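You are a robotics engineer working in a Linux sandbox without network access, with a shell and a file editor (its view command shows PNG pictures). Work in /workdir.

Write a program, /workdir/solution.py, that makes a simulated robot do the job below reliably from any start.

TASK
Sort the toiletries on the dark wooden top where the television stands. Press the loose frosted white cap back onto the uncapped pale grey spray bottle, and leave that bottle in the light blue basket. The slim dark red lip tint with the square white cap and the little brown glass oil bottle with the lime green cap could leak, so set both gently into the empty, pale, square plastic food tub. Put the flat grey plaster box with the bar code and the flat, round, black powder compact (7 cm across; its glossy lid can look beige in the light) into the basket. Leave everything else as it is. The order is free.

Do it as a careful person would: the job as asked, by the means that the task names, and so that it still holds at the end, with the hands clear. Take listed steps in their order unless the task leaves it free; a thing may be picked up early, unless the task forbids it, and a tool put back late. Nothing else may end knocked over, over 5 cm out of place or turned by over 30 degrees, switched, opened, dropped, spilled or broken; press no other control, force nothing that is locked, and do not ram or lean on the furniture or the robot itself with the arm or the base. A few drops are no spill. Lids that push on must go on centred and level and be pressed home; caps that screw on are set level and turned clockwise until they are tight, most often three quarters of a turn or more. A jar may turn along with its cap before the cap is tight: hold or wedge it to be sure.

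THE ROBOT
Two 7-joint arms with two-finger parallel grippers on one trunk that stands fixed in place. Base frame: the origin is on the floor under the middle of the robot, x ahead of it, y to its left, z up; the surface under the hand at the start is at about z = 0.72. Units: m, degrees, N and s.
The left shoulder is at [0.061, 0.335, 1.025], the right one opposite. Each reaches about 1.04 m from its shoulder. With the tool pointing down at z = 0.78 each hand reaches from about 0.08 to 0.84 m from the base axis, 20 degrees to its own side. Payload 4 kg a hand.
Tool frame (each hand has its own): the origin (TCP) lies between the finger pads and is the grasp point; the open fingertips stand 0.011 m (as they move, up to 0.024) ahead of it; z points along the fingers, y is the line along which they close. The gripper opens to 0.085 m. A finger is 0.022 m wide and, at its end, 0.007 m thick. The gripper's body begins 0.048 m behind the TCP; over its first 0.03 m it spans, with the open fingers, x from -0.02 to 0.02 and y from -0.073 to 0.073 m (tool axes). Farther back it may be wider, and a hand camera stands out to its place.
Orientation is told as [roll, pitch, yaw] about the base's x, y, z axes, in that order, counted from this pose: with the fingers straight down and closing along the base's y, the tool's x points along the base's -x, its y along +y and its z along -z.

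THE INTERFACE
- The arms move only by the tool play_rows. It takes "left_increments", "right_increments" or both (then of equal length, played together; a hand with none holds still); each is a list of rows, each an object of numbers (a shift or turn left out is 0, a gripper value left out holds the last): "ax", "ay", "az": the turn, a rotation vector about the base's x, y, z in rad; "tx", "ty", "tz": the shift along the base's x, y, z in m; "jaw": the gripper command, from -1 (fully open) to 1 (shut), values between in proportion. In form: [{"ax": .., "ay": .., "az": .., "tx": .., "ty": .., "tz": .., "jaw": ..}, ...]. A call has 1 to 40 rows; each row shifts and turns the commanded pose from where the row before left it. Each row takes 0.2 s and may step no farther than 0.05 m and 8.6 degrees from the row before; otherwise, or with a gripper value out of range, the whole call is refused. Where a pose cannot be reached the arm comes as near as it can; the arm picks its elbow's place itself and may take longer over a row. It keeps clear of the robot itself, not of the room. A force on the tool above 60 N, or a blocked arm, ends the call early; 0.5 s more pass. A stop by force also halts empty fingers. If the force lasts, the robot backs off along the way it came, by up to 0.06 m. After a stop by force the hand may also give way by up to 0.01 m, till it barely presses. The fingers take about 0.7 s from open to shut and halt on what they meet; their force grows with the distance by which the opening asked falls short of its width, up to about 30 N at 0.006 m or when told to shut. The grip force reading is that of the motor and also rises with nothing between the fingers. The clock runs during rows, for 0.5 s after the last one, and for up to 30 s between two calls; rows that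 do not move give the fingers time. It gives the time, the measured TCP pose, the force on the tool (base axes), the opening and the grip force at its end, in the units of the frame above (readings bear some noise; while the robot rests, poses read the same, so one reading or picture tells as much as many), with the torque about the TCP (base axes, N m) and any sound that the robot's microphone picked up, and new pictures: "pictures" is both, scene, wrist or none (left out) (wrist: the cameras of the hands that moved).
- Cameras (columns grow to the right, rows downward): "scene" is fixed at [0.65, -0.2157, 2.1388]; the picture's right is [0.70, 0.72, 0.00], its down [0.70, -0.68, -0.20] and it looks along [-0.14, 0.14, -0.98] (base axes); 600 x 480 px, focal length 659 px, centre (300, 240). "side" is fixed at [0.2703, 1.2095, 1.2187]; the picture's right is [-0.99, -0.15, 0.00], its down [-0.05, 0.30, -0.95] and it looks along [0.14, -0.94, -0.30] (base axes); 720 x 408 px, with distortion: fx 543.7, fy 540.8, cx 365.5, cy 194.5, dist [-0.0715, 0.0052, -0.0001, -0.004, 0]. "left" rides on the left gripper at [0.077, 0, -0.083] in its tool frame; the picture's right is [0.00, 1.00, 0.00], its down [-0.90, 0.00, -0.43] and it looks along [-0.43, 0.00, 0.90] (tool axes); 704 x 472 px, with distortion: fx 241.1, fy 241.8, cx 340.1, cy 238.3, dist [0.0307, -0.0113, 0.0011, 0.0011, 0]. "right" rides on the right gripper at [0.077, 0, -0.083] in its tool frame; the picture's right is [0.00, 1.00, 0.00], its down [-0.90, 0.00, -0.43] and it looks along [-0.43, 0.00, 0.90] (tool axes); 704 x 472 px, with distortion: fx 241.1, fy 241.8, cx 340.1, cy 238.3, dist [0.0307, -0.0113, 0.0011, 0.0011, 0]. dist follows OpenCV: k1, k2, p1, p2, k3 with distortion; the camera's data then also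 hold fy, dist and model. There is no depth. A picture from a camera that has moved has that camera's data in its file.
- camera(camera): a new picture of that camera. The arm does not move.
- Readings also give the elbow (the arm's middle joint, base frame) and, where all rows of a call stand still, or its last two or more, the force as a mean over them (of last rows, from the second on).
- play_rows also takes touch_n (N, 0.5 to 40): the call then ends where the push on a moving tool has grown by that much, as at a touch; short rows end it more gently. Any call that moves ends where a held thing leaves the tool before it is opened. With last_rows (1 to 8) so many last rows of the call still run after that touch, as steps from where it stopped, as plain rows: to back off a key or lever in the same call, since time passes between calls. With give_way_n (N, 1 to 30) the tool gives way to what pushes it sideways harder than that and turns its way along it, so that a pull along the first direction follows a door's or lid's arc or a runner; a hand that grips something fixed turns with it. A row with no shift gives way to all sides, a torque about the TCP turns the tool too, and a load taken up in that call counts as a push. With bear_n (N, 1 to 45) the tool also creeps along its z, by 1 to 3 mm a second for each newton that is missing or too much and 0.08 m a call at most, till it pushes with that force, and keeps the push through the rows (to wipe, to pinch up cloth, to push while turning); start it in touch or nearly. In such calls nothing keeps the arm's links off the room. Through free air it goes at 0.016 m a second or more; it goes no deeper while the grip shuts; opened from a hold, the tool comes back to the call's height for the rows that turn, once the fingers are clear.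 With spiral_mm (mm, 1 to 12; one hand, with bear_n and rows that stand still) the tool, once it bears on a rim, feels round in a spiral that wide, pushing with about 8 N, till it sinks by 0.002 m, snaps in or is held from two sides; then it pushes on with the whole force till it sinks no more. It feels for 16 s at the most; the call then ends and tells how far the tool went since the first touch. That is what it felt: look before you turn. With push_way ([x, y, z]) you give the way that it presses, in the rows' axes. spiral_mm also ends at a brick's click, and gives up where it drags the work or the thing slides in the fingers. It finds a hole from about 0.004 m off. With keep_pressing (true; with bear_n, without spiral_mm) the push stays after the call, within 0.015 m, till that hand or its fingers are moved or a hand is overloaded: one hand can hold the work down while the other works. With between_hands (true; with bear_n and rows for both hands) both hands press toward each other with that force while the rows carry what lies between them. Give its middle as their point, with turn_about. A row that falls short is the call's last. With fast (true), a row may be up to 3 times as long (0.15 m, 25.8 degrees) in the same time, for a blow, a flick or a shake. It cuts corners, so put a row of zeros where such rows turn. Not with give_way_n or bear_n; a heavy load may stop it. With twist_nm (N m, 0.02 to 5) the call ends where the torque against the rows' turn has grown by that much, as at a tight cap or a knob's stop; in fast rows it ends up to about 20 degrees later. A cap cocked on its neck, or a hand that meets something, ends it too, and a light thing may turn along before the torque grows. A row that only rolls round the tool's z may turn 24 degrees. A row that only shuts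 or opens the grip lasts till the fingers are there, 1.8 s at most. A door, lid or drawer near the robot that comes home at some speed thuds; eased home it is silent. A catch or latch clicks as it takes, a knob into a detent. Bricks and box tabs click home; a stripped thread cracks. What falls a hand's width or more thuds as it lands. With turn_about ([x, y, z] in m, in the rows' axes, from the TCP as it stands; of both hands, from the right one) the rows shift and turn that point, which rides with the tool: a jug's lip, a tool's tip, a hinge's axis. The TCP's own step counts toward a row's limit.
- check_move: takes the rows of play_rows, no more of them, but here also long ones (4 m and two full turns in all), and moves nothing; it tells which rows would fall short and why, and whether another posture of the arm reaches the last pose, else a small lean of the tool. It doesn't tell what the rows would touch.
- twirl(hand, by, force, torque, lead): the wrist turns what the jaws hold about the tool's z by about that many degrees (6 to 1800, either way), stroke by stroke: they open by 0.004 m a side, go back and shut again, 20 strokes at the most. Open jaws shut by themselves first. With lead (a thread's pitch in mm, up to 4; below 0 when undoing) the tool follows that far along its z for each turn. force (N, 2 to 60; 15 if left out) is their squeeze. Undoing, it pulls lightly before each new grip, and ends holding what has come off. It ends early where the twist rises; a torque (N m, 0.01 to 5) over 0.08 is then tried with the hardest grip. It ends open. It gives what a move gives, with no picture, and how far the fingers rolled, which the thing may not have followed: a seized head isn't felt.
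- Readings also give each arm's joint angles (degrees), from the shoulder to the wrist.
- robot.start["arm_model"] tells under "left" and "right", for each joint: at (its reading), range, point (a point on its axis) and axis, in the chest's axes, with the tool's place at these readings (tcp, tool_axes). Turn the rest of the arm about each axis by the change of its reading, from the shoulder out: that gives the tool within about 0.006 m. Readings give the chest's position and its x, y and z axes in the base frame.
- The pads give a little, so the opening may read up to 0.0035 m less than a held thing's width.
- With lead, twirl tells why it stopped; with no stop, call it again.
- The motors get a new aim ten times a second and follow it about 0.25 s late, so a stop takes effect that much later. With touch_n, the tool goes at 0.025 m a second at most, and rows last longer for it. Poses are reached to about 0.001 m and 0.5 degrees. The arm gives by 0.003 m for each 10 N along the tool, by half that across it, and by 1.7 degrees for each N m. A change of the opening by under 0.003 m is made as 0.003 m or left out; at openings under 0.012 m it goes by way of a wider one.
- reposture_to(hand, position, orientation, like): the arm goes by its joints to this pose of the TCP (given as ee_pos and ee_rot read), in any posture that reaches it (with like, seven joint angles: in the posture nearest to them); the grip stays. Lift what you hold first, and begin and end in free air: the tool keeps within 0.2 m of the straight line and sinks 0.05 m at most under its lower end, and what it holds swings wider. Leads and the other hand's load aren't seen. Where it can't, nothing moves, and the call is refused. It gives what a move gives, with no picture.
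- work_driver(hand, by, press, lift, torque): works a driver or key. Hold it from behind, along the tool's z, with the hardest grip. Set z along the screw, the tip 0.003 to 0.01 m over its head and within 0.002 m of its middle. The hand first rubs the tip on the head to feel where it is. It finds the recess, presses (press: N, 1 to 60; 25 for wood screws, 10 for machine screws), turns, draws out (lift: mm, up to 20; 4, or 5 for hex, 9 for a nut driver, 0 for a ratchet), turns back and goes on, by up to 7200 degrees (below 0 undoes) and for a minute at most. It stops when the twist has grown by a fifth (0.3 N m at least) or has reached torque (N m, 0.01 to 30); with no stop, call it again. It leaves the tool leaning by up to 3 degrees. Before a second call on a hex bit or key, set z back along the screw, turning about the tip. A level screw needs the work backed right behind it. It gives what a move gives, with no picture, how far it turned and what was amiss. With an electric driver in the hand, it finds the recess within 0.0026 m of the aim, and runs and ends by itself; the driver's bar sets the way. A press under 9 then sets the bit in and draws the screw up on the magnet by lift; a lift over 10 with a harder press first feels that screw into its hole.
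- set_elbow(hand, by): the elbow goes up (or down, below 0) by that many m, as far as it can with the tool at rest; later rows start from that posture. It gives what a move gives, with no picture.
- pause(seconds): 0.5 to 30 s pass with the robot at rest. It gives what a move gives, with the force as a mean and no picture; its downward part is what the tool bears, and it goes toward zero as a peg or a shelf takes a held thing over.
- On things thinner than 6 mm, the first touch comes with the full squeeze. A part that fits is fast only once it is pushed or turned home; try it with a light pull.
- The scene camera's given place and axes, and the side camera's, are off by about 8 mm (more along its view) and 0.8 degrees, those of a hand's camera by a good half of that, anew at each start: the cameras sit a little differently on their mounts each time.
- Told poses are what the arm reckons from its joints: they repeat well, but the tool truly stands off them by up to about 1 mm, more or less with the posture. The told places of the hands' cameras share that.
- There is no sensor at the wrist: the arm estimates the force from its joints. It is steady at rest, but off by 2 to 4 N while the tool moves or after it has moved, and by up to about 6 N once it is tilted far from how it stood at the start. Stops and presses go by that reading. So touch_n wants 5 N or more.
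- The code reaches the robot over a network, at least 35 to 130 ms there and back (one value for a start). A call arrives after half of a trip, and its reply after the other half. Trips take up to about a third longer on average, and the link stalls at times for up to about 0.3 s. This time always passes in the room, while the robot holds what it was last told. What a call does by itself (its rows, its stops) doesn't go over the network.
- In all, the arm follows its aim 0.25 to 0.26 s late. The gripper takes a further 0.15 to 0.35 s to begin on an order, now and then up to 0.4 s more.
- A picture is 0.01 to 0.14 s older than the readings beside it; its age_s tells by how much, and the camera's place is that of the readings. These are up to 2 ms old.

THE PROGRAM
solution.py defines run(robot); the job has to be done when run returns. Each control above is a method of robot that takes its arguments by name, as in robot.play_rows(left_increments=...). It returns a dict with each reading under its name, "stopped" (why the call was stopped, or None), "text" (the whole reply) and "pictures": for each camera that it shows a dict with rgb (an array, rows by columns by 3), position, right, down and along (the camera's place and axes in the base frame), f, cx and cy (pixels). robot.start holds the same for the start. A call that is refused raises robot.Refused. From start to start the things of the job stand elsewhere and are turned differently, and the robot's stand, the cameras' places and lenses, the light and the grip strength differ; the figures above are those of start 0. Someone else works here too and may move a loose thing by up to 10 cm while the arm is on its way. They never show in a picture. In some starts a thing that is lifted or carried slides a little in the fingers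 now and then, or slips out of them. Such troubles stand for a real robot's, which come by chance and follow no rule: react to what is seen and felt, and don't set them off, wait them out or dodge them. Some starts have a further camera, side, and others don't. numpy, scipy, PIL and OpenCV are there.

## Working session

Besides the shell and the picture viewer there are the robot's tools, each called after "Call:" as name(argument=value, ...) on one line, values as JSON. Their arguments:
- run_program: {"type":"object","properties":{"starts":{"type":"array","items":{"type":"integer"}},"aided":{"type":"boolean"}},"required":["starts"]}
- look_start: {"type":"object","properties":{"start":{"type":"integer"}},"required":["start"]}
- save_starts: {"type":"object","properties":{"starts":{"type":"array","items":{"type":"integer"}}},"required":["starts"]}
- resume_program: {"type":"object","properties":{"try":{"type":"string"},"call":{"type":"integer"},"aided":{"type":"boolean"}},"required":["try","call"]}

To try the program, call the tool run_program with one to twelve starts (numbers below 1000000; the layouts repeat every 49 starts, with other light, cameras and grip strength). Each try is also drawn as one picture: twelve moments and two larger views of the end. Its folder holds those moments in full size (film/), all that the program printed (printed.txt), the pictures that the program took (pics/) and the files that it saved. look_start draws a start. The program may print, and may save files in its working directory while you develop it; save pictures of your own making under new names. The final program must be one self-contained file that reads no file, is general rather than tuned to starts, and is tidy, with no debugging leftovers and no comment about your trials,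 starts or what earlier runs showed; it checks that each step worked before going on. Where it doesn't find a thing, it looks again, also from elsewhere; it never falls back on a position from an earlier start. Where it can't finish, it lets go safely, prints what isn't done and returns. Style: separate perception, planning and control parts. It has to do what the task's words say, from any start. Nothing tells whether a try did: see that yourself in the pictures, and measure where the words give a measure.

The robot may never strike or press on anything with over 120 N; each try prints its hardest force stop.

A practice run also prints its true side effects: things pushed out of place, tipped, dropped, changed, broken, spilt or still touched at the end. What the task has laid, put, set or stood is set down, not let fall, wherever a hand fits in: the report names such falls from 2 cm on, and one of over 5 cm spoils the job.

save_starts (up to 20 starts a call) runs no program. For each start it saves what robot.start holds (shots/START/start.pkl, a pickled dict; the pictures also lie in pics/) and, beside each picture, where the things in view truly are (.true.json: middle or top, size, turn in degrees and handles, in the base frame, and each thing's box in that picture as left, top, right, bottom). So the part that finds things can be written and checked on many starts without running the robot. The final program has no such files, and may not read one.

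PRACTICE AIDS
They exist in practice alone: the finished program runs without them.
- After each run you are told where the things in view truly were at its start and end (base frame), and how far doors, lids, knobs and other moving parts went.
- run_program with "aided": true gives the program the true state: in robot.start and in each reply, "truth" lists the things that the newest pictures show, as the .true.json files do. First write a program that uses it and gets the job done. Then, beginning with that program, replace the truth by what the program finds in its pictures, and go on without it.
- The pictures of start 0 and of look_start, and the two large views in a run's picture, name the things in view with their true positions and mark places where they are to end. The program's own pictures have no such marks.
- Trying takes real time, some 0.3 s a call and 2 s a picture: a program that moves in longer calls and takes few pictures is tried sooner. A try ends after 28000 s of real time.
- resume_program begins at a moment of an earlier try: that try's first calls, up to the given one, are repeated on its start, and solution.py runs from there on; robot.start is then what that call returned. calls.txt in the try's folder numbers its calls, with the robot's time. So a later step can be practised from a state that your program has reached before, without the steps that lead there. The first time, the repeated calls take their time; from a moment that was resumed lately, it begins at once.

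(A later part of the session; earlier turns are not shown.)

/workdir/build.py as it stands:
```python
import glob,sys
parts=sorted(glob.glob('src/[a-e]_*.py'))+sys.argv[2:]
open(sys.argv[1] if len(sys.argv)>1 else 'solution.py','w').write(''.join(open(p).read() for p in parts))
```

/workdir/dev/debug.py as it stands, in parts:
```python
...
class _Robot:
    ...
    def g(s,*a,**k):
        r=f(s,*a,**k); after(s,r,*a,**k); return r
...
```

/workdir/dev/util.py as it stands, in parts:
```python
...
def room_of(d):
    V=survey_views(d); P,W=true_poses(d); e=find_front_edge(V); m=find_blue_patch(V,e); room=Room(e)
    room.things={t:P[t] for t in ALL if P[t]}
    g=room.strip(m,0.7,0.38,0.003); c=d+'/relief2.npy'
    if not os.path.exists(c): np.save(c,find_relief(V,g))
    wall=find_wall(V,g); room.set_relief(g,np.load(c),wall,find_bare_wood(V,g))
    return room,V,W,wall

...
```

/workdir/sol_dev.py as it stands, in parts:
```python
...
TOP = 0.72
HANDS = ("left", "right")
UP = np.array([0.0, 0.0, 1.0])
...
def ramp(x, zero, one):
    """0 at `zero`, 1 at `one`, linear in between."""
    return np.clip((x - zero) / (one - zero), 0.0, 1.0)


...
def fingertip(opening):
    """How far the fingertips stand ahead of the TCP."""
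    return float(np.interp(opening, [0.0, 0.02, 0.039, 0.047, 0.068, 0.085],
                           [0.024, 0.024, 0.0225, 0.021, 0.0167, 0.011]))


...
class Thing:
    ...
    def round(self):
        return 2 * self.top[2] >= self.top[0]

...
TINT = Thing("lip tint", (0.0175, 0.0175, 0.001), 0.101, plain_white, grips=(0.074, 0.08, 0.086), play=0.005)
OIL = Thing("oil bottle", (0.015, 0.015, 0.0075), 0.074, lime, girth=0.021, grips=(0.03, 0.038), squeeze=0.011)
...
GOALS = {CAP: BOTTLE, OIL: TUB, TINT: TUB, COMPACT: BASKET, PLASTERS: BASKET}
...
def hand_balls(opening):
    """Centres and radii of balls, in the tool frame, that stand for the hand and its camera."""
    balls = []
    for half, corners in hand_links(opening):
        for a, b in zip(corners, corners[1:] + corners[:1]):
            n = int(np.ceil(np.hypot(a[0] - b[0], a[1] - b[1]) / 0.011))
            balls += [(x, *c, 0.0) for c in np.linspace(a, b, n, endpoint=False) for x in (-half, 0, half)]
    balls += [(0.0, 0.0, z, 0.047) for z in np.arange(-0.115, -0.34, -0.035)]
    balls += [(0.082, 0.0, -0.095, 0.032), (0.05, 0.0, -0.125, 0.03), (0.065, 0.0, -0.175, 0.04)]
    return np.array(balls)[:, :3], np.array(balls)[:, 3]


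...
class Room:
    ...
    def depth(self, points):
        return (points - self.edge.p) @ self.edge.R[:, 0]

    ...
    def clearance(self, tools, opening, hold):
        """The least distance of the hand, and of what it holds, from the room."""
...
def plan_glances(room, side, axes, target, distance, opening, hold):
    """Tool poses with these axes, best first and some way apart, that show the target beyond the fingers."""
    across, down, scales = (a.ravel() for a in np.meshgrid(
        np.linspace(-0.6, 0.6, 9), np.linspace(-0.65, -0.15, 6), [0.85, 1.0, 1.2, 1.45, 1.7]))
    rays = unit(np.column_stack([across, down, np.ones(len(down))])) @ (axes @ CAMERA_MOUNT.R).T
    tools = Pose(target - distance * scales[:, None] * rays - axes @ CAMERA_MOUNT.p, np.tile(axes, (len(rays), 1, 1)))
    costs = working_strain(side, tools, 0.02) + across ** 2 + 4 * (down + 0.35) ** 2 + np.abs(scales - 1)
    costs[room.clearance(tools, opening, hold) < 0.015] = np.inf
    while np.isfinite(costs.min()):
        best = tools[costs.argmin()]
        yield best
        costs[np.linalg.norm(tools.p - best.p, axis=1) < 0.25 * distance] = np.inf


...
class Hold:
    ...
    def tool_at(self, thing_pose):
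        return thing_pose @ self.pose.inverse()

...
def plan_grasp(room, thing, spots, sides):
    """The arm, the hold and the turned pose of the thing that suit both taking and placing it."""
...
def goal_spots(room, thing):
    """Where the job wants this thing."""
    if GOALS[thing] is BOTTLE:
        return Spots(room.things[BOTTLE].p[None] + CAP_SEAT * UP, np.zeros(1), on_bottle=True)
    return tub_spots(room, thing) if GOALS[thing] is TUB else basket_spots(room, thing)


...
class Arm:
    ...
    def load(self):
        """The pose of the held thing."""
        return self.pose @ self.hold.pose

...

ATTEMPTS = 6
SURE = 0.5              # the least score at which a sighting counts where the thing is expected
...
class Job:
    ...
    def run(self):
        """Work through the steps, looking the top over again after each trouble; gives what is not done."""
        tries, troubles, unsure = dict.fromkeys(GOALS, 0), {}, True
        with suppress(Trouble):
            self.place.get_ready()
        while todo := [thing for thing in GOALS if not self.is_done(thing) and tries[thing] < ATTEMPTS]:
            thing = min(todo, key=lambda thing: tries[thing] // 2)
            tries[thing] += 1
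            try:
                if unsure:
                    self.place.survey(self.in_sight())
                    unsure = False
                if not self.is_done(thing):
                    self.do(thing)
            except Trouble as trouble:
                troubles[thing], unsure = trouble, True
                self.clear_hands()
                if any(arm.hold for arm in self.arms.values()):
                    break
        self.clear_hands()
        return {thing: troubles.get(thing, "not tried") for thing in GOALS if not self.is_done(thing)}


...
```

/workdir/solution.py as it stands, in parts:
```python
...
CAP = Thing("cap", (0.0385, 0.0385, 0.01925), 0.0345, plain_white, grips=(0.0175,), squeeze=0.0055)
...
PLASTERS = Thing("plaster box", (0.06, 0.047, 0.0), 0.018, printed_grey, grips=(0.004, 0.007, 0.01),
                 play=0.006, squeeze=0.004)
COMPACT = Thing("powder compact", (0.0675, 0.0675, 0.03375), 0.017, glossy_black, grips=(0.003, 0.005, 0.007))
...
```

View /workdir/pics/m.png

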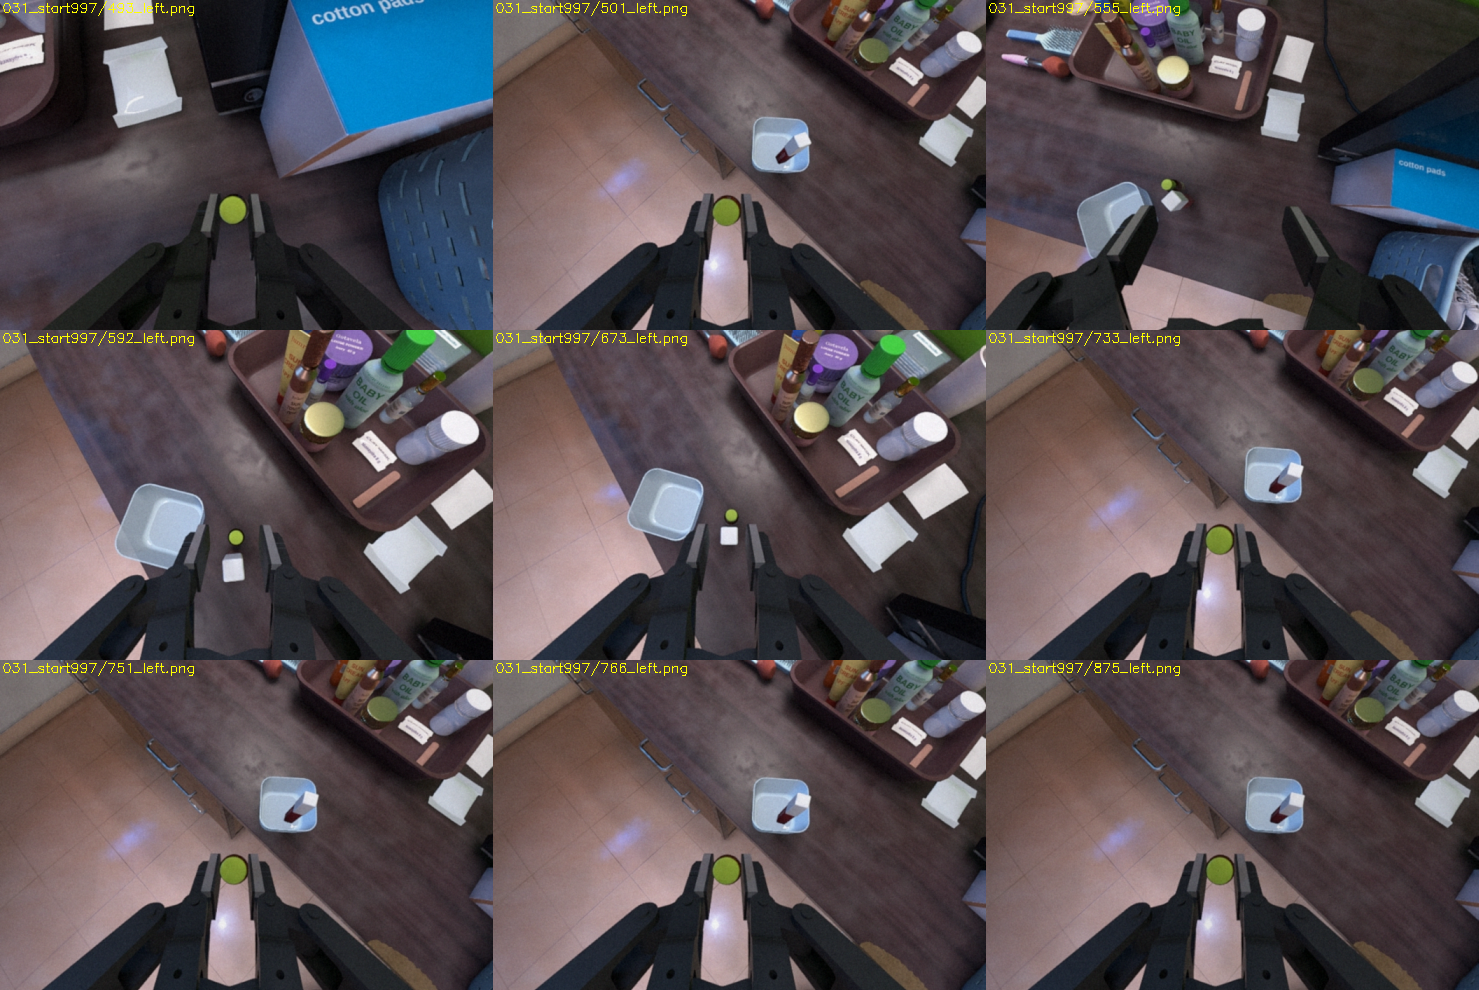

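```bash
cd /workdir; cp sol_dev.py /tmp/sol_old.py; cat > /tmp/e1.py <<'E'
from dev.ed import *
sub(C,'''    """Centres and radii of balls, in the tool frame, that stand for the hand and its camera."""
    balls = []
''','''    """Centres and radii of balls, in the tool frame, that stand for the hand and its camera.

    The gap between the fingers counts too, for what gets in there is caught along with the load.
    """
    gap = product((-0.011, 0.0, 0.011), (-opening / 4, opening / 4), np.linspace(fingertip(opening) - 0.02, -0.045, 6))
    balls = [(*point, 0.0) for point in gap]
''')
sub(C,'''    costs[room.clearance(tools, opening, hold) < 0.015] = np.inf
''','''    costs[room.clearance(tools, opening, hold) < 0.015] = np.inf
    if hold:
        costs += 4 * ramp(room.depth((tools @ hold.pose).p), 0.04, -0.01)
''')
sub(C,'''    """Tool poses with these axes, best first and some way apart, that show the target beyond the fingers."""
''','''    """Tool poses with these axes, best first and some way apart, that show the target beyond the fingers.

    A load is kept over the top where that can be done.
    """
''')
sub(J,'ATTEMPTS = 6','ATTEMPTS = 8')
sub(J,'''            thing = min(todo, key''','''            if OIL in todo and TINT in todo:
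                todo.remove(TINT)   # in the tub it would be in the way of the hand that brings the shorter bottle
            thing = min(todo, key''')
E
python /tmp/e1.py; python build.py sol_dev.py; cat > tmp.py <<'E'
from dev.util import *
import sol_dev as S
new=S.hand_balls
def old(o): c,r=new(o); return c[36:],r[36:]
for d in sorted(glob.glob('runs/030*')+glob.glob('runs/024*')):
    if '163' in d or '184' in d: continue
    room,V,W,wall=room_of(d); out=[]
    for thing in GOALS:
        res=[]
        for hb in (old,new):
            S.hand_balls=hb
            try:
                side,hold,pose,goal=plan_grasp(room,thing,goal_spots(room,thing),HANDS); t=hold.tool_at(pose)
                res.append('%s%d/%d/%.0f'%(side[0],t.yaw,round(np.degrees(np.arcsin(t.R[2,0]))),(t.p[2]-TOP)*1e3))
            except Trouble: res.append('NONE'); goal=None
        s='=' if res[0]==res[1]!='NONE' else '>'.join(res)
        if goal is not None:
            G=GOALS[thing]; g=next(plan_glances(room,side,hold.tool_at(goal).R,room.things[G].p+G.height*UP,0.13+G.top[0]/2,hold.width,hold))
            s+='(%d)'%(room.depth((g@hold.pose).p)*1e3)
            room.things[thing]=goal
        out.append(s)
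    print(d[-3:],*out)
E
python tmp.py
```

```text
100 =(46) =(140) =(101) =(38) =(58)
101 =(46) =(114) =(46) =(46) =(80)
102 =(128) =(113) =(46) =(55) =(60)
103 =(46) =(61) =(49) =(38) =(58)
104 =(42) =(25) =(43) =(53) =(57)
105 =(118) =(47) =(45) =(42) =(73)
106 =(46) =(59) =(48) =(38) =(58)
t52 =(46) =(114) =(41) =(46) =(77)
147 =(74) =(191) =(131) =(41) =(83)
148 =(75) =(167) =(115) =(52) =(85)
158 =(69) =(200) =(192) =(43) =(79)
159 =(68) =(66) =(71) =(53) =(79)
166 =(119) =(68) =(42) =(46) =(73)
169 =(51) =(50) =(41) =(39) =(74)
174 =(69) =(157) =(130) =(44) =(79)
182 =(57) =(46) NONE>NONE =(42) =(51)
191 =(42) =(43) =(45) =(40) =(52)
193 =(74) =(97) =(69) =(42) =(89)
```

```bash
cd /workdir; cat > tmp.py <<'E'
from dev.util import *
for d in sorted(glob.glob('runs/030*')+glob.glob('runs/024*')):
    if '163' in d or '184' in d or '182' in d: continue
    out=[]
    for order in ((CAP,COMPACT,PLASTERS,OIL,TINT),(TINT,OIL)):
        room,V,W,wall=room_of(d)
        for thing in order:
            try: side,hold,pose,goal=plan_grasp(room,thing,goal_spots(room,thing),HANDS); room.things[thing]=goal; out.append('ok')
            except Trouble: out.append('NONE')
    print(d[-3:],*out,end=' | ')
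E
python tmp.py; python build.py solution.py dev/debug.py
```

```text
100 ok ok ok ok NONE ok NONE | 101 ok ok ok ok NONE ok NONE | 102 ok ok ok ok NONE ok ok | 103 ok ok ok ok NONE ok ok | 104 ok ok ok ok NONE ok NONE | 105 ok ok ok ok NONE ok NONE | 106 ok ok ok ok NONE ok NONE | t52 ok ok ok ok NONE ok NONE | 147 ok ok ok ok NONE ok ok | 148 ok ok ok ok NONE ok ok | 158 ok ok ok ok NONE ok ok | 159 ok ok ok ok NONE ok NONE | 166 ok ok ok ok NONE ok NONE | 169 ok ok ok ok ok ok ok | 174 ok ok ok ok NONE ok NONE | 191 ok ok ok ok NONE ok NONE | 193 ok ok ok ok NONE ok ok | 
```

Call:
run_program(starts=[997,1011,1009,1010,163,184], aided=true)

```text
start 997: the program ran to its end; ended at 475 s after 468 calls; force stops 0; side effects: none; picture: runs/032_start997/film.png
truly, at the start (base frame, m): face mist bottle middle [0.553, -0.056, 0.779], turned -15.0 degrees; lip tint middle [0.639, 0.098, 0.757], turned -110.0 degrees; food box middle [0.942, 0.384, 0.745], turned -94.0 degrees; hair oil bottle middle [0.834, 0.113, 0.755], turned -135.0 degrees; powder compact middle [0.762, 0.172, 0.725], turned -40.0 degrees; plastic basket middle [0.596, 0.016, 0.774], turned -148.0 degrees; plaster box middle [0.361, -0.165, 0.729], turned -85.0 degrees; television middle [0.645, -0.241, 0.925], turned -135.0 degrees; face mist bottle button middle [0.553, -0.056, 0.848], slid to -0.0 (shut 0.0, open 0.005); pill box lid middle [0.407, -0.16, 0.732], turned to -0.0 degrees (shut 0.0, open 105.0); face mist bottle cap middle [0.516, -0.148, 0.738], turned -135.0 degrees; body scrub tube middle [0.536, -0.012, 0.782], turned 144.0 degrees; pill box middle [0.407, -0.16, 0.724], turned -157.0 degrees; floss box lid middle [0.496, -0.235, 0.733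], turned to -0.0 degrees (shut 0.0, open 105.0); paper slip middle [0.453, -0.122, 0.72], its own corners [[0.463, -0.072, 0.72], [0.405, -0.138, 0.72], [0.443, -0.171, 0.72], [0.5, -0.105, 0.72]], 100% lying open; eraser middle [0.462, -0.228, 0.724], turned -130.0 degrees
truly, at the end (base frame, m): face mist bottle middle [0.553, -0.056, 0.779], turned -15.0 degrees; lip tint middle [0.955, 0.37, 0.757], turned -180.0 degrees; food box middle [0.943, 0.384, 0.745], turned -94.0 degrees; hair oil bottle middle [0.93, 0.397, 0.758], turned -85.0 degrees; powder compact middle [0.643, 0.003, 0.802], turned 46.0 degrees; plastic basket middle [0.596, 0.016, 0.774], turned -148.0 degrees; plaster box middle [0.655, -0.007, 0.82], turned 35.0 degrees; face mist bottle button middle [0.553, -0.056, 0.848], slid to -0.0 (shut 0.0, open 0.005); face mist bottle cap middle [0.553, -0.056, 0.843], turned -74.0 degrees; pill box lid middle [0.407, -0.16, 0.732], turned to -0.0 degrees (shut 0.0, open 105.0); pill box middle [0.407, -0.16, 0.724], turned -157.0 degrees; paper slip middle [0.453, -0.122, 0.72], its own corners [[0.463, -0.072, 0.72], [0.405, -0.138, 0.72], [0.443, -0.171, 0.72], [0.5, -0.105, 0.72]], 100% lying open; body scrub tube middle [0.536, -0.012, 0.782], turned 144.0 degrees; day cream tube middle [0.533, 0.029, 0.78], turned 116.0 degrees; television middle [0.645, -0.241, 0.925], turned -135.0 degrees; battery pack middle [0.401, -0.248, 0.728], turned -131.0 degrees
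truly, parts that move: face mist bottle button slides from 0 (shut) to 5 (open) mm: -0 at the start, -0 to -0 on the way, -0 at the end; pill box lid turns from 0 (shut) to 105 (open) degrees: -0 at the start, -0 to -0 on the way, -0 at the end; floss box lid turns from 0 (shut) to 105 (open) degrees: -0 at the start, -0 to -0 on the way, -0 at the end; powder compact lid turns from 0 (shut) to 110 (open) degrees: -0 at the start, -0 to -0 on the way, -0 at the end; television power button slides from 0 (shut) to 2 (open) mm: -0 at the start, -0 to -0 on the way, -0 at the end; earbud case lid turns from 0 (shut) to 105 (open) degrees: -0 at the start, -0 to -0 on the way, -0 at the end
The bottle is capped and all four things are in their containers.
t=475 hooks T ['201.5 !! Trouble the lip tint slipped out of the fingers', '323.1 !! Trouble the powder compact slipped out of the fingers']

start 1011: the program ran to its end; ended at 959 s after 932 calls; force stops 0; side effects: none; picture: runs/032_start1011/film.png
truly, at the start (base frame, m): face mist bottle middle [0.623, -0.056, 0.779], turned -15.0 degrees; lip tint middle [0.71, 0.098, 0.757], turned -110.0 degrees; food box middle [0.905, 0.317, 0.745], turned -128.0 degrees; hair oil bottle middle [0.905, 0.113, 0.755], turned -135.0 degrees; powder compact middle [0.815, 0.181, 0.725], turned -51.0 degrees; plastic basket middle [0.667, 0.016, 0.774], turned -148.0 degrees; plaster box middle [0.432, -0.165, 0.729], turned -85.0 degrees; television middle [0.715, -0.241, 0.925], turned -135.0 degrees; face mist bottle button middle [0.623, -0.056, 0.848], slid to -0.0 (shut 0.0, open 0.005); pill box lid middle [0.477, -0.16, 0.732], turned to -0.0 degrees (shut 0.0, open 105.0); floss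 box lid middle [0.567, -0.235, 0.733], turned to -0.0 degrees (shut 0.0, open 105.0); battery pack middle [0.471, -0.248, 0.728], turned -131.0 degrees; eraser middle [0.533, -0.228, 0.724], turned -130.0 degrees; face mist bottle cap middle [0.587, -0.148, 0.738], turned -135.0 degrees; pill box middle [0.478, -0.16, 0.724], turned -157.0 degrees; floss box middle [0.567, -0.236, 0.725], turned -148.0 degrees
truly, at the end (base frame, m): face mist bottle middle [0.624, -0.056, 0.779], turned -15.0 degrees; lip tint middle [0.71, 0.097, 0.757], turned -110.0 degrees; food box middle [0.905, 0.317, 0.745], turned -128.0 degrees; hair oil bottle middle [0.924, 0.319, 0.758], turned -116.0 degrees; powder compact middle [0.715, -0.002, 0.8], turned -107.0 degrees; plastic basket middle [0.667, 0.016, 0.774], turned -148.0 degrees; plaster box middle [0.722, -0.009, 0.82], turned -146.0 degrees; battery pack middle [0.471, -0.248, 0.728], turned -131.0 degrees; pill box lid middle [0.477, -0.16, 0.732], turned to -0.0 degrees (shut 0.0, open 105.0); day cream tube middle [0.603, 0.029, 0.78], turned 116.0 degrees; pill box middle [0.478, -0.16, 0.724], turned -157.0 degrees; coat button middle [0.445, -0.333, 0.722], turned -135.0 degrees; face wash tube middle [0.631, 0.048, 0.782], turned 95.0 degrees; finger ring middle [0.471, -0.319, 0.723], turned -135.0 degrees; earbud case lid middle [0.455, -0.389, 0.738], turned to -0.0 degrees (shut 0.0, open 105.0); hair pin middle [0.496, -0.291, 0.723], turned -139.0 degrees
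truly, parts that move: face mist bottle button slides from 0 (shut) to 5 (open) mm: -0 at the start, -0 to -0 on the way, -0 at the end; pill box lid turns from 0 (shut) to 105 (open) degrees: -0 at the start, -0 to -0 on the way, -0 at the end; floss box lid turns from 0 (shut) to 105 (open) degrees: -0 at the start, -0 to -0 on the way, -0 at the end; powder compact lid turns from 0 (shut) to 110 (open) degrees: -0 at the start, -0 to -0 on the way, -0 at the end; television power button slides from 0 (shut) to 2 (open) mm: -0 at the start, -0 to -0 on the way, -0 at the end; earbud case lid turns from 0 (shut) to 105 (open) degrees: -0 at the start, -0 to -0 on the way, -0 at the end
Not done: lip tint into the tub (no place from which to see the tub)
t=959 hooks FT ["108.9 !! Trouble the cap does not go over the bottle's collar", '302.9 !! OutOfReach no free way for the left hand', '302.9 !! OutOfReach no free way for the left hand', '302.9 !! OutOfReach no free way for the left hand', '302.9 !! OutOfReach no free way for the left hand', '302.9 !! OutOfReach no free way for the left hand']

start 1009: the program ran to its end; ended at 321 s after 302 calls; force stops 0; side effects: none; picture: runs/032_start1009/film.png
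truly, at the start (base frame, m): face mist bottle middle [0.588, -0.021, 0.779], turned -15.0 degrees; lip tint middle [0.675, 0.133, 0.757], turned -110.0 degrees; food box middle [0.89, 0.284, 0.745], turned -27.0 degrees; hair oil bottle middle [0.87, 0.149, 0.755], turned -135.0 degrees; powder compact middle [0.777, 0.176, 0.725], turned 169.0 degrees; plastic basket middle [0.632, 0.052, 0.774], turned -148.0 degrees; plaster box middle [0.397, -0.13, 0.729], turned -85.0 degrees; face mist bottle button middle [0.588, -0.021, 0.848], slid to -0.0 (shut 0.0, open 0.005); television middle [0.68, -0.206, 0.925], turned -135.0 degrees; body scrub tube middle [0.571, 0.023, 0.782], turned 144.0 degrees; pill box lid middle [0.442, -0.125, 0.732], turned to -0.0 degrees (shut 0.0, open 105.0); face mist bottle cap middle [0.552, -0.113, 0.738], turned -135.0 degrees; pill box middle [0.442, -0.125, 0.724], turned -157.0 degrees; paper slip middle [0.488, -0.086, 0.72], its own corners [[0.498, -0.037, 0.72], [0.44, -0.103, 0.72], [0.478, -0.136, 0.72], [0.536, -0.069, 0.72]], 100% lying open; day cream tube middle [0.568, 0.065, 0.78], turned 116.0 degrees; eraser middle [0.498, -0.193, 0.724], turned -130.0 degrees
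truly, at the end (base frame, m): face mist bottle middle [0.588, -0.021, 0.779], turned -15.0 degrees; lip tint middle [0.885, 0.302, 0.757], turned -180.0 degrees; food box middle [0.89, 0.284, 0.745], turned -27.0 degrees; hair oil bottle middle [0.896, 0.265, 0.758], turned -125.0 degrees; powder compact middle [0.679, 0.033, 0.8], turned -159.0 degrees; plastic basket middle [0.632, 0.051, 0.774], turned -148.0 degrees; plaster box middle [0.687, 0.029, 0.821], turned 40.0 degrees; pill box lid middle [0.442, -0.125, 0.732], turned to -0.0 degrees (shut 0.0, open 105.0); face mist bottle button middle [0.588, -0.021, 0.848], slid to -0.0 (shut 0.0, open 0.005); face mist bottle cap middle [0.588, -0.021, 0.843], turned -125.0 degrees; pill box middle [0.442, -0.125, 0.724], turned -157.0 degrees; battery pack middle [0.436, -0.212, 0.728], turned -131.0 degrees; paper slip middle [0.488, -0.086, 0.72], its own corners [[0.498, -0.037, 0.72], [0.44, -0.103, 0.72], [0.478, -0.136, 0.72], [0.536, -0.069, 0.72]], 100% lying open; eraser middle [0.498, -0.193, 0.724], turned -130.0 degrees; body scrub tube middle [0.571, 0.023, 0.782], turned 144.0 degrees; hair pin middle [0.46, -0.255, 0.723], turned -139.0 degrees
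truly, parts that move: face mist bottle button slides from 0 (shut) to 5 (open) mm: -0 at the start, -0 to -0 on the way, -0 at the end; pill box lid turns from 0 (shut) to 105 (open) degrees: -0 at the start, -0 to -0 on the way, -0 at the end; powder compact lid turns from 0 (shut) to 110 (open) degrees: -0 at the start, -0 to -0 on the way, -0 at the end; television power button slides from 0 (shut) to 2 (open) mm: -0 at the start, -0 to -0 on the way, -0 at the end; earbud case lid turns from 0 (shut) to 105 (open) degrees: -0 at the start, -0 to -0 on the way, -0 at the end; floss box lid turns from 0 (shut) to 105 (open) degrees: -0 at the start, -0 to -0 on the way, -0 at the end
The bottle is capped and all four things are in their containers.
t=321 hooks T []

start 1010: the program ran to its end; ended at 295 s after 323 calls; force stops 0; side effects: none; picture: runs/032_start1010/film.png
truly, at the start (base frame, m): face mist bottle middle [0.517, -0.091, 0.779], turned -15.0 degrees; lip tint middle [0.604, 0.062, 0.757], turned -110.0 degrees; food box middle [0.926, 0.325, 0.745], turned 38.0 degrees; hair oil bottle middle [0.799, 0.078, 0.755], turned -135.0 degrees; powder compact middle [0.754, 0.246, 0.725], turned -61.0 degrees; plastic basket middle [0.561, -0.019, 0.774], turned -148.0 degrees; plaster box middle [0.326, -0.201, 0.729], turned -85.0 degrees; television middle [0.609, -0.277, 0.925], turned -135.0 degrees; face mist bottle button middle [0.517, -0.091, 0.848], slid to -0.0 (shut 0.0, open 0.005); lip tint cap middle [0.604, 0.062, 0.803], turned -110.0 degrees; body scrub tube middle [0.5, -0.048, 0.782], turned 144.0 degrees; face wash tube middle [0.525, 0.012, 0.782], turned 95.0 degrees; day cream tube middle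 [0.497, -0.006, 0.78], turned 116.0 degrees; face mist bottle cap middle [0.481, -0.184, 0.738], turned -135.0 degrees; pill box lid middle [0.371, -0.196, 0.732], turned to -0.0 degrees (shut 0.0, open 105.0); paper slip middle [0.417, -0.157, 0.72], its own corners [[0.427, -0.107, 0.72], [0.369, -0.174, 0.72], [0.407, -0.206, 0.72], [0.465, -0.14, 0.72]], 100% lying open
truly, at the end (base frame, m): face mist bottle middle [0.517, -0.091, 0.779], turned -15.0 degrees; lip tint middle [0.907, 0.329, 0.757], turned -180.0 degrees; food box middle [0.926, 0.325, 0.745], turned 38.0 degrees; hair oil bottle middle [0.946, 0.323, 0.758], turned -55.0 degrees; powder compact middle [0.603, -0.041, 0.8], turned -107.0 degrees; plastic basket middle [0.561, -0.019, 0.774], turned -148.0 degrees; plaster box middle [0.622, -0.04, 0.819], turned 36.0 degrees; face mist bottle button middle [0.517, -0.091, 0.848], slid to -0.0 (shut 0.0, open 0.005); face mist bottle cap middle [0.517, -0.091, 0.843], turned 25.0 degrees; body scrub tube middle [0.5, -0.048, 0.782], turned 144.0 degrees; day cream tube middle [0.497, -0.006, 0.78], turned 116.0 degrees; pill box lid middle [0.371, -0.196, 0.732], turned to -0.0 degrees (shut 0.0, open 105.0); pill box middle [0.372, -0.196, 0.724], turned -157.0 degrees; paper slip middle [0.417, -0.157, 0.72], its own corners [[0.427, -0.107, 0.72], [0.369, -0.174, 0.72], [0.407, -0.206, 0.72], [0.465, -0.14, 0.72]], 100% lying open; television middle [0.609, -0.277, 0.925], turned -135.0 degrees; face wash tube middle [0.525, 0.012, 0.782], turned 95.0 degrees
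truly, parts that move: face mist bottle button slides from 0 (shut) to 5 (open) mm: -0 at the start, -0 to -0 on the way, -0 at the end; pill box lid turns from 0 (shut) to 105 (open) degrees: -0 at the start, -0 to -0 on the way, -0 at the end; powder compact lid turns from 0 (shut) to 110 (open) degrees: -0 at the start, -0 to -0 on the way, -0 at the end; television power button slides from 0 (shut) to 2 (open) mm: -0 at the start, -0 to -0 on the way, -0 at the end; floss box lid turns from 0 (shut) to 105 (open) degrees: -0 at the start, -0 to -0 on the way, -0 at the end; earbud case lid turns from 0 (shut) to 105 (open) degrees: -0 at the start, -0 to -0 on the way, -0 at the end
The bottle is capped and all four things are in their containers.
t=295 hooks T []

start 163: the program ran to its end; ended at 303 s after 283 calls; force stops 0; side effects: none; picture: runs/032_start163/film.png
truly, at the start (base frame, m): face mist bottle middle [0.482, -0.056, 0.779], turned -15.0 degrees; lip tint middle [0.569, 0.098, 0.757], turned -110.0 degrees; food box middle [0.863, 0.361, 0.745], turned -176.0 degrees; hair oil bottle middle [0.764, 0.113, 0.755], turned -135.0 degrees; powder compact middle [0.693, 0.248, 0.725], turned 171.0 degrees; plastic basket middle [0.526, 0.016, 0.774], turned -148.0 degrees; plaster box middle [0.291, -0.165, 0.729], turned -85.0 degrees; face mist bottle button middle [0.482, -0.056, 0.848], slid to -0.0 (shut 0.0, open 0.005); television middle [0.574, -0.241, 0.925], turned -135.0 degrees; lip tint cap middle [0.569, 0.098, 0.803], turned -110.0 degrees; body scrub tube middle [0.465, -0.012, 0.782], turned 144.0 degrees; face wash tube middle [0.489, 0.048, 0.782], turned 95.0 degrees; day cream tube middle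 [0.462, 0.029, 0.78], turned 116.0 degrees; face mist bottle cap middle [0.446, -0.148, 0.738], turned -135.0 degrees; pill box lid middle [0.336, -0.16, 0.732], turned to -0.0 degrees (shut 0.0, open 105.0); baby shoe middle [0.539, -0.001, 0.774]
truly, at the end (base frame, m): face mist bottle middle [0.482, -0.057, 0.779], turned -15.0 degrees; lip tint middle [0.85, 0.373, 0.757], turned -180.0 degrees; food box middle [0.863, 0.361, 0.745], turned -176.0 degrees; hair oil bottle middle [0.878, 0.349, 0.758], turned -65.0 degrees; powder compact middle [0.575, -0.001, 0.8], turned 74.0 degrees; plastic basket middle [0.526, 0.016, 0.774], turned -148.0 degrees; plaster box middle [0.583, -0.008, 0.82], turned 34.0 degrees; face mist bottle button middle [0.482, -0.057, 0.848], slid to -0.0 (shut 0.0, open 0.005); face mist bottle cap middle [0.482, -0.057, 0.843], turned -87.0 degrees; body scrub tube middle [0.465, -0.012, 0.782], turned 144.0 degrees; day cream tube middle [0.462, 0.029, 0.78], turned 116.0 degrees; pill box lid middle [0.336, -0.16, 0.732], turned to -0.0 degrees (shut 0.0, open 105.0); pill box middle [0.336, -0.161, 0.724], turned -157.0 degrees; paper slip middle [0.382, -0.122, 0.72], its own corners [[0.392, -0.072, 0.72], [0.334, -0.138, 0.72], [0.372, -0.171, 0.72], [0.43, -0.105, 0.72]], 100% lying open; face wash tube middle [0.489, 0.048, 0.782], turned 95.0 degrees; television middle [0.574, -0.241, 0.925], turned -135.0 degrees
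truly, parts that move: face mist bottle button slides from 0 (shut) to 5 (open) mm: -0 at the start, -0 to -0 on the way, -0 at the end; pill box lid turns from 0 (shut) to 105 (open) degrees: -0 at the start, -0 to -0 on the way, -0 at the end; powder compact lid turns from 0 (shut) to 110 (open) degrees: -0 at the start, -0 to -0 on the way, -0 at the end; television power button slides from 0 (shut) to 2 (open) mm: -0 at the start, -0 to -0 on the way, -0 at the end; floss box lid turns from 0 (shut) to 105 (open) degrees: -0 at the start, -0 to -0 on the way, -0 at the end
The bottle is capped and all four things are in their containers.
t=303 hooks T []

start 184: the program ran to its end; ended at 307 s after 295 calls; force stops 0; side effects: none; picture: runs/032_start184/film.png
truly, at the start (base frame, m): face mist bottle middle [0.588, -0.021, 0.779], turned -15.0 degrees; lip tint middle [0.675, 0.133, 0.757], turned -110.0 degrees; food box middle [0.87, 0.339, 0.745], turned 127.0 degrees; hair oil bottle middle [0.87, 0.148, 0.755], turned -135.0 degrees; powder compact middle [0.793, 0.165, 0.725], turned 147.0 degrees; plastic basket middle [0.632, 0.051, 0.774], turned -148.0 degrees; plaster box middle [0.397, -0.13, 0.729], turned -85.0 degrees; face mist bottle button middle [0.588, -0.021, 0.848], slid to -0.0 (shut 0.0, open 0.005); television middle [0.68, -0.206, 0.925], turned -135.0 degrees; body scrub tube middle [0.571, 0.023, 0.782], turned 144.0 degrees; pill box lid middle [0.442, -0.125, 0.732], turned to -0.0 degrees (shut 0.0, open 105.0); face mist bottle cap middle [0.552, -0.113, 0.738], turned -135.0 degrees; pill box middle [0.442, -0.125, 0.724], turned -157.0 degrees; day cream tube middle [0.568, 0.065, 0.78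], turned 116.0 degrees; paper slip middle [0.488, -0.086, 0.72], its own corners [[0.498, -0.037, 0.72], [0.44, -0.103, 0.72], [0.478, -0.136, 0.72], [0.536, -0.069, 0.72]], 100% lying open; floss box lid middle [0.531, -0.2, 0.733], turned to -0.0 degrees (shut 0.0, open 105.0)
truly, at the end (base frame, m): face mist bottle middle [0.588, -0.021, 0.779], turned -15.0 degrees; lip tint middle [0.868, 0.321, 0.757], turned -180.0 degrees; food box middle [0.87, 0.339, 0.745], turned 127.0 degrees; hair oil bottle middle [0.874, 0.358, 0.758], turned -45.0 degrees; powder compact middle [0.678, 0.033, 0.8], turned 87.0 degrees; plastic basket middle [0.632, 0.051, 0.774], turned -148.0 degrees; plaster box middle [0.692, 0.031, 0.821], turned 38.0 degrees; pill box lid middle [0.442, -0.125, 0.732], turned to -0.0 degrees (shut 0.0, open 105.0); face mist bottle button middle [0.588, -0.021, 0.848], slid to -0.0 (shut 0.0, open 0.005); face mist bottle cap middle [0.588, -0.021, 0.843], turned -123.0 degrees; pill box middle [0.442, -0.125, 0.724], turned -157.0 degrees; battery pack middle [0.436, -0.212, 0.728], turned -131.0 degrees; paper slip middle [0.488, -0.086, 0.72], its own corners [[0.498, -0.037, 0.72], [0.44, -0.103, 0.72], [0.478, -0.136, 0.72], [0.536, -0.069, 0.72]], 100% lying open; eraser middle [0.498, -0.193, 0.724], turned -130.0 degrees; body scrub tube middle [0.571, 0.023, 0.782], turned 144.0 degrees; television middle [0.68, -0.206, 0.925], turned -135.0 degrees
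truly, parts that move: face mist bottle button slides from 0 (shut) to 5 (open) mm: -0 at the start, -0 to -0 on the way, -0 at the end; pill box lid turns from 0 (shut) to 105 (open) degrees: -0 at the start, -0 to -0 on the way, -0 at the end; floss box lid turns from 0 (shut) to 105 (open) degrees: -0 at the start, -0 to -0 on the way, -0 at the end; powder compact lid turns from 0 (shut) to 110 (open) degrees: -0 at the start, -0 to -0 on the way, -0 at the end; television power button slides from 0 (shut) to 2 (open) mm: -0 at the start, -0 to -0 on the way, -0 at the end; earbud case lid turns from 0 (shut) to 105 (open) degrees: -0 at the start, -0 to -0 on the way, -0 at the end
The bottle is capped and all four things are in their containers.
t=307 hooks T []
```

```bash
cd /workdir && ls && wc -l src/*.py && cat runs/032_start1011/log.txt | cut -c1-220 | tail -120
```

```text
build.py
dev
lib_truth.py
pics
runs
shots
sol_dev.py
solution.py
src
start0
tmp.py
  256 src/a_common.py
  538 src/b_perception.py
  539 src/c_planning.py
  175 src/d_control.py
  401 src/e_job.py
 1909 total
681.3 confirm#148 lip tint True 0.89 1.00 err [-0.4, 0.4, -0.4] tilt 0
681.3 locate lip tint err [-0.4, 0.4, -0.4] tilt 0 None
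681.3 confirm#148 oil bottle True 0.79 1.00 err [-0.5, -0.1, 2.1] tilt 0
681.3 locate oil bottle err [-0.5, -0.1, 2.1] tilt 0 None
699.4 confirm#149 lip tint True 1.00 1.00 err [-0.5, 0.3, -0.4] tilt 0
707.2   lower 0.8590 False l [0.7061, 0.0879, 0.8591] h70 l24 q[-2, 87, -96] F[-0.3, 0.4, 0.2] o0.0272/0
707.2 confirm#150 lip tint True 0.99 1.00 err [-0.3, 0.3, -0.4] tilt 0
709.7   lower 0.8305 False l [0.7063, 0.0887, 0.8298] h70 l24 q[-2, 83, -96] F[0.5, -0.6, 0.8] o0.0272/0
709.7 confirm#151 lip tint True 1.00 1.00 err [0.6, 0.3, -0.4] tilt 0
711.2   grip l [0.7067, 0.0887, 0.8309] h70 l24 q[-2, 84, -97] F[0.3, 0.2, 1.0] o0.0179/19
711.2 confirm#152 lip tint True 1.00 0.23 err [0.5, 0.1, -1.4] tilt 0
711.2 !! OutOfReach no free way for the left hand
711.2 !! OutOfReach no free way for the left hand
711.2 !! OutOfReach no free way for the left hand
711.2 !! OutOfReach no free way for the left hand
711.2 !! OutOfReach no free way for the left hand
711.2 !! OutOfReach no free way for the left hand
711.2 !! OutOfReach no free way for the left hand
711.2 !! OutOfReach no free way for the left hand
711.2 !! Trouble no place from which to see the tub
711.2 !! OutOfReach no free way for the left hand
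711.2 !! OutOfReach no free way for the left hand
711.2 !! OutOfReach no free way for the left hand
711.2 !! OutOfReach no free way for the left hand
711.2 !! OutOfReach no free way for the left hand
711.2 !! OutOfReach no free way for the left hand
715.2   lower 0.7200 True l [0.7071, 0.0883, 0.8299] h70 l24 q[-2, 84, -97] F[0.9, 0.4, 1.2] o0.0179/19
760.6 confirm#169 basket True 0.84 1.00 err [0.1, 0.1, 0.0] tilt 0
760.6 locate basket err [0.1, 0.1, 0.0] tilt 0 None
760.6 confirm#169 tub True 0.88 1.00 err [0.9, 0.3, 0.0] tilt 0
760.6 locate tub err [0.9, 0.3, 0.0] tilt 0 None
760.6 confirm#169 lip tint True 0.55 1.00 err [-0.4, 0.5, -1.4] tilt 0
760.6 locate lip tint err [-0.4, 0.5, -1.4] tilt 0 None
760.6 confirm#169 oil bottle True 0.70 1.00 err [0.0, 0.2, 2.1] tilt 0
760.6 locate oil bottle err [0.0, 0.2, 2.1] tilt 0 None
778.2 confirm#170 lip tint True 1.00 1.00 err [-0.2, 0.2, -1.4] tilt 0
782.1   lower 0.8580 False l [0.7068, 0.0878, 0.8575] h70 l24 q[-7, 87, -94] F[-0.6, 0.5, 1.0] o0.0280/0
782.1 confirm#171 lip tint True 1.00 0.98 err [0.5, 0.2, -1.4] tilt 0
784.4   lower 0.8295 False l [0.7067, 0.0881, 0.8295] h70 l24 q[-7, 83, -95] F[-0.6, 1.0, 1.7] o0.0280/0
784.4 confirm#172 lip tint True 0.94 1.00 err [0.2, 0.0, -1.4] tilt 0
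785.8   grip l [0.7067, 0.0882, 0.8297] h70 l24 q[-7, 83, -95] F[-0.7, 1.0, 1.7] o0.0179/16
785.8 confirm#173 lip tint True 1.00 0.40 err [0.1, -0.2, -1.4] tilt 0
785.8 !! OutOfReach no free way for the left hand
785.8 !! OutOfReach no free way for the left hand
785.8 !! OutOfReach no free way for the left hand
785.8 !! OutOfReach no free way for the left hand
785.8 !! OutOfReach no free way for the left hand
785.8 !! OutOfReach no free way for the left hand
785.8 !! OutOfReach no free way for the left hand
785.8 !! OutOfReach no free way for the left hand
785.8 !! Trouble no place from which to see the tub
785.8 !! OutOfReach no free way for the left hand
785.8 !! OutOfReach no free way for the left hand
785.8 !! OutOfReach no free way for the left hand
785.8 !! OutOfReach no free way for the left hand
785.8 !! OutOfReach no free way for the left hand
785.8 !! OutOfReach no free way for the left hand
789.7   lower 0.7200 True l [0.7069, 0.088, 0.8296] h70 l24 q[-7, 83, -95] F[-0.4, 1.2, 1.9] o0.0179/17
843.5 confirm#190 basket True 0.92 1.00 err [-0.1, 0.1, 0.0] tilt 0
843.5 locate basket err [-0.1, 0.1, 0.0] tilt 0 None
843.5 confirm#190 tub True 0.89 1.00 err [0.7, 0.1, 0.0] tilt 0
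843.5 locate tub err [0.7, 0.1, 0.0] tilt 0 None
843.5 confirm#190 lip tint True 0.77 1.00 err [-0.6, 0.1, -1.5] tilt 0
843.5 locate lip tint err [-0.6, 0.1, -1.5] tilt 0 None
843.5 confirm#190 oil bottle True 0.81 1.00 err [-0.1, 0.3, 2.1] tilt 0
843.5 locate oil bottle err [-0.1, 0.3, 2.1] tilt 0 None
858.6 confirm#191 lip tint True 1.00 1.00 err [-0.2, 0.2, -1.5] tilt 0
862.3   lower 0.8579 False l [0.706, 0.0888, 0.8576] h69 l31 q[6, 87, -98] F[-0.8, 1.6, 1.5] o0.0275/0
862.3 confirm#192 lip tint True 1.00 1.00 err [-0.5, -0.2, -1.5] tilt 0
864.6   lower 0.8301 False l [0.7058, 0.0891, 0.8299] h69 l31 q[6, 84, -100] F[-1.0, -0.7, 1.7] o0.0275/0
864.6 confirm#193 lip tint True 1.00 1.00 err [-0.1, -0.2, -1.5] tilt 0
865.9   grip l [0.7059, 0.0892, 0.8303] h69 l31 q[6, 85, -100] F[-0.5, -0.6, 0.9] o0.0179/17
865.9 confirm#194 lip tint True 1.00 0.27 err [0.9, -0.2, -1.5] tilt 1
865.9 !! OutOfReach no free way for the left hand
865.9 !! OutOfReach no free way for the left hand
865.9 !! OutOfReach no free way for the left hand
865.9 !! OutOfReach no free way for the left hand
865.9 !! OutOfReach no free way for the left hand
865.9 !! OutOfReach no free way for the left hand
865.9 !! OutOfReach no free way for the left hand
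865.9 !! OutOfReach no free way for the left hand
865.9 !! Trouble no place from which to see the tub
865.9 !! OutOfReach no free way for the left hand
865.9 !! OutOfReach no free way for the left hand
865.9 !! OutOfReach no free way for the left hand
865.9 !! OutOfReach no free way for the left hand
865.9 !! OutOfReach no free way for the left hand
865.9 !! OutOfReach no free way for the left hand
869.7   lower 0.7200 True l [0.7063, 0.0888, 0.8301] h69 l31 q[6, 85, -100] F[-0.3, -0.2, 1.6] o0.0179/18
921.5 confirm#211 basket True 0.87 1.00 err [-0.4, -0.1, 0.0] tilt 0
921.5 locate basket err [-0.4, -0.1, 0.0] tilt 0 None
921.5 confirm#211 tub True 0.87 1.00 err [0.9, -0.1, 0.0] tilt 0
921.5 locate tub err [0.9, -0.1, 0.0] tilt 0 None
921.5 confirm#211 lip tint True 0.74 1.00 err [-1.0, -0.2, -1.7] tilt 0
921.5 locate lip tint err [-1.0, -0.2, -1.7] tilt 0 None
921.5 confirm#211 oil bottle True 0.67 1.00 err [-0.2, 0.0, 2.1] tilt 0
921.5 locate oil bottle err [-0.2, 0.0, 2.1] tilt 0 None
938.4 confirm#212 lip tint True 1.00 1.00 err [-0.6, -0.3, -1.7] tilt 0
942.1   lower 0.8577 False l [0.7066, 0.0881, 0.8588] h70 l24 q[5, 86, -97] F[-0.6, 1.3, 0.4] o0.0280/0
942.1 confirm#213 lip tint True 0.96 1.00 err [-0.6, -0.7, -1.7] tilt 0
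946.3   lower 0.8292 False l [0.7062, 0.0868, 0.8289] h69 l24 q[5, 83, -98] F[-0.7, 0.7, 2.0] o0.0280/0
946.3 confirm#214 lip tint True 1.00 1.00 err [-0.2, -0.6, -1.7] tilt 0
947.9   grip l [0.7062, 0.0869, 0.8294] h69 l24 q[5, 82, -98] F[-1.4, -0.2, 1.4] o0.0179/15
947.9 confirm#215 lip tint True 1.00 0.57 err [-0.1, -0.2, -1.7] tilt 0
947.9 !! OutOfReach no free way for the left hand
947.9 !! OutOfReach no free way for the left hand
947.9 !! OutOfReach no free way for the left hand
947.9 !! OutOfReach no free way for the left hand
947.9 !! OutOfReach no free way for the left hand
947.9 !! OutOfReach no free way for the left hand
947.9 !! OutOfReach no free way for the left hand
947.9 !! OutOfReach no free way for the left hand
947.9 !! Trouble no place from which to see the tub
947.9 !! OutOfReach no free way for the left hand
947.9 !! OutOfReach no free way for the left hand
947.9 !! OutOfReach no free way for the left hand
947.9 !! OutOfReach no free way for the left hand
947.9 !! OutOfReach no free way for the left hand
947.9 !! OutOfReach no free way for the left hand
952.0   lower 0.7200 True l [0.7064, 0.0867, 0.8294] h69 l24 q[5, 83, -98] F[-1.3, 0.4, 1.9] o0.0179/16
```

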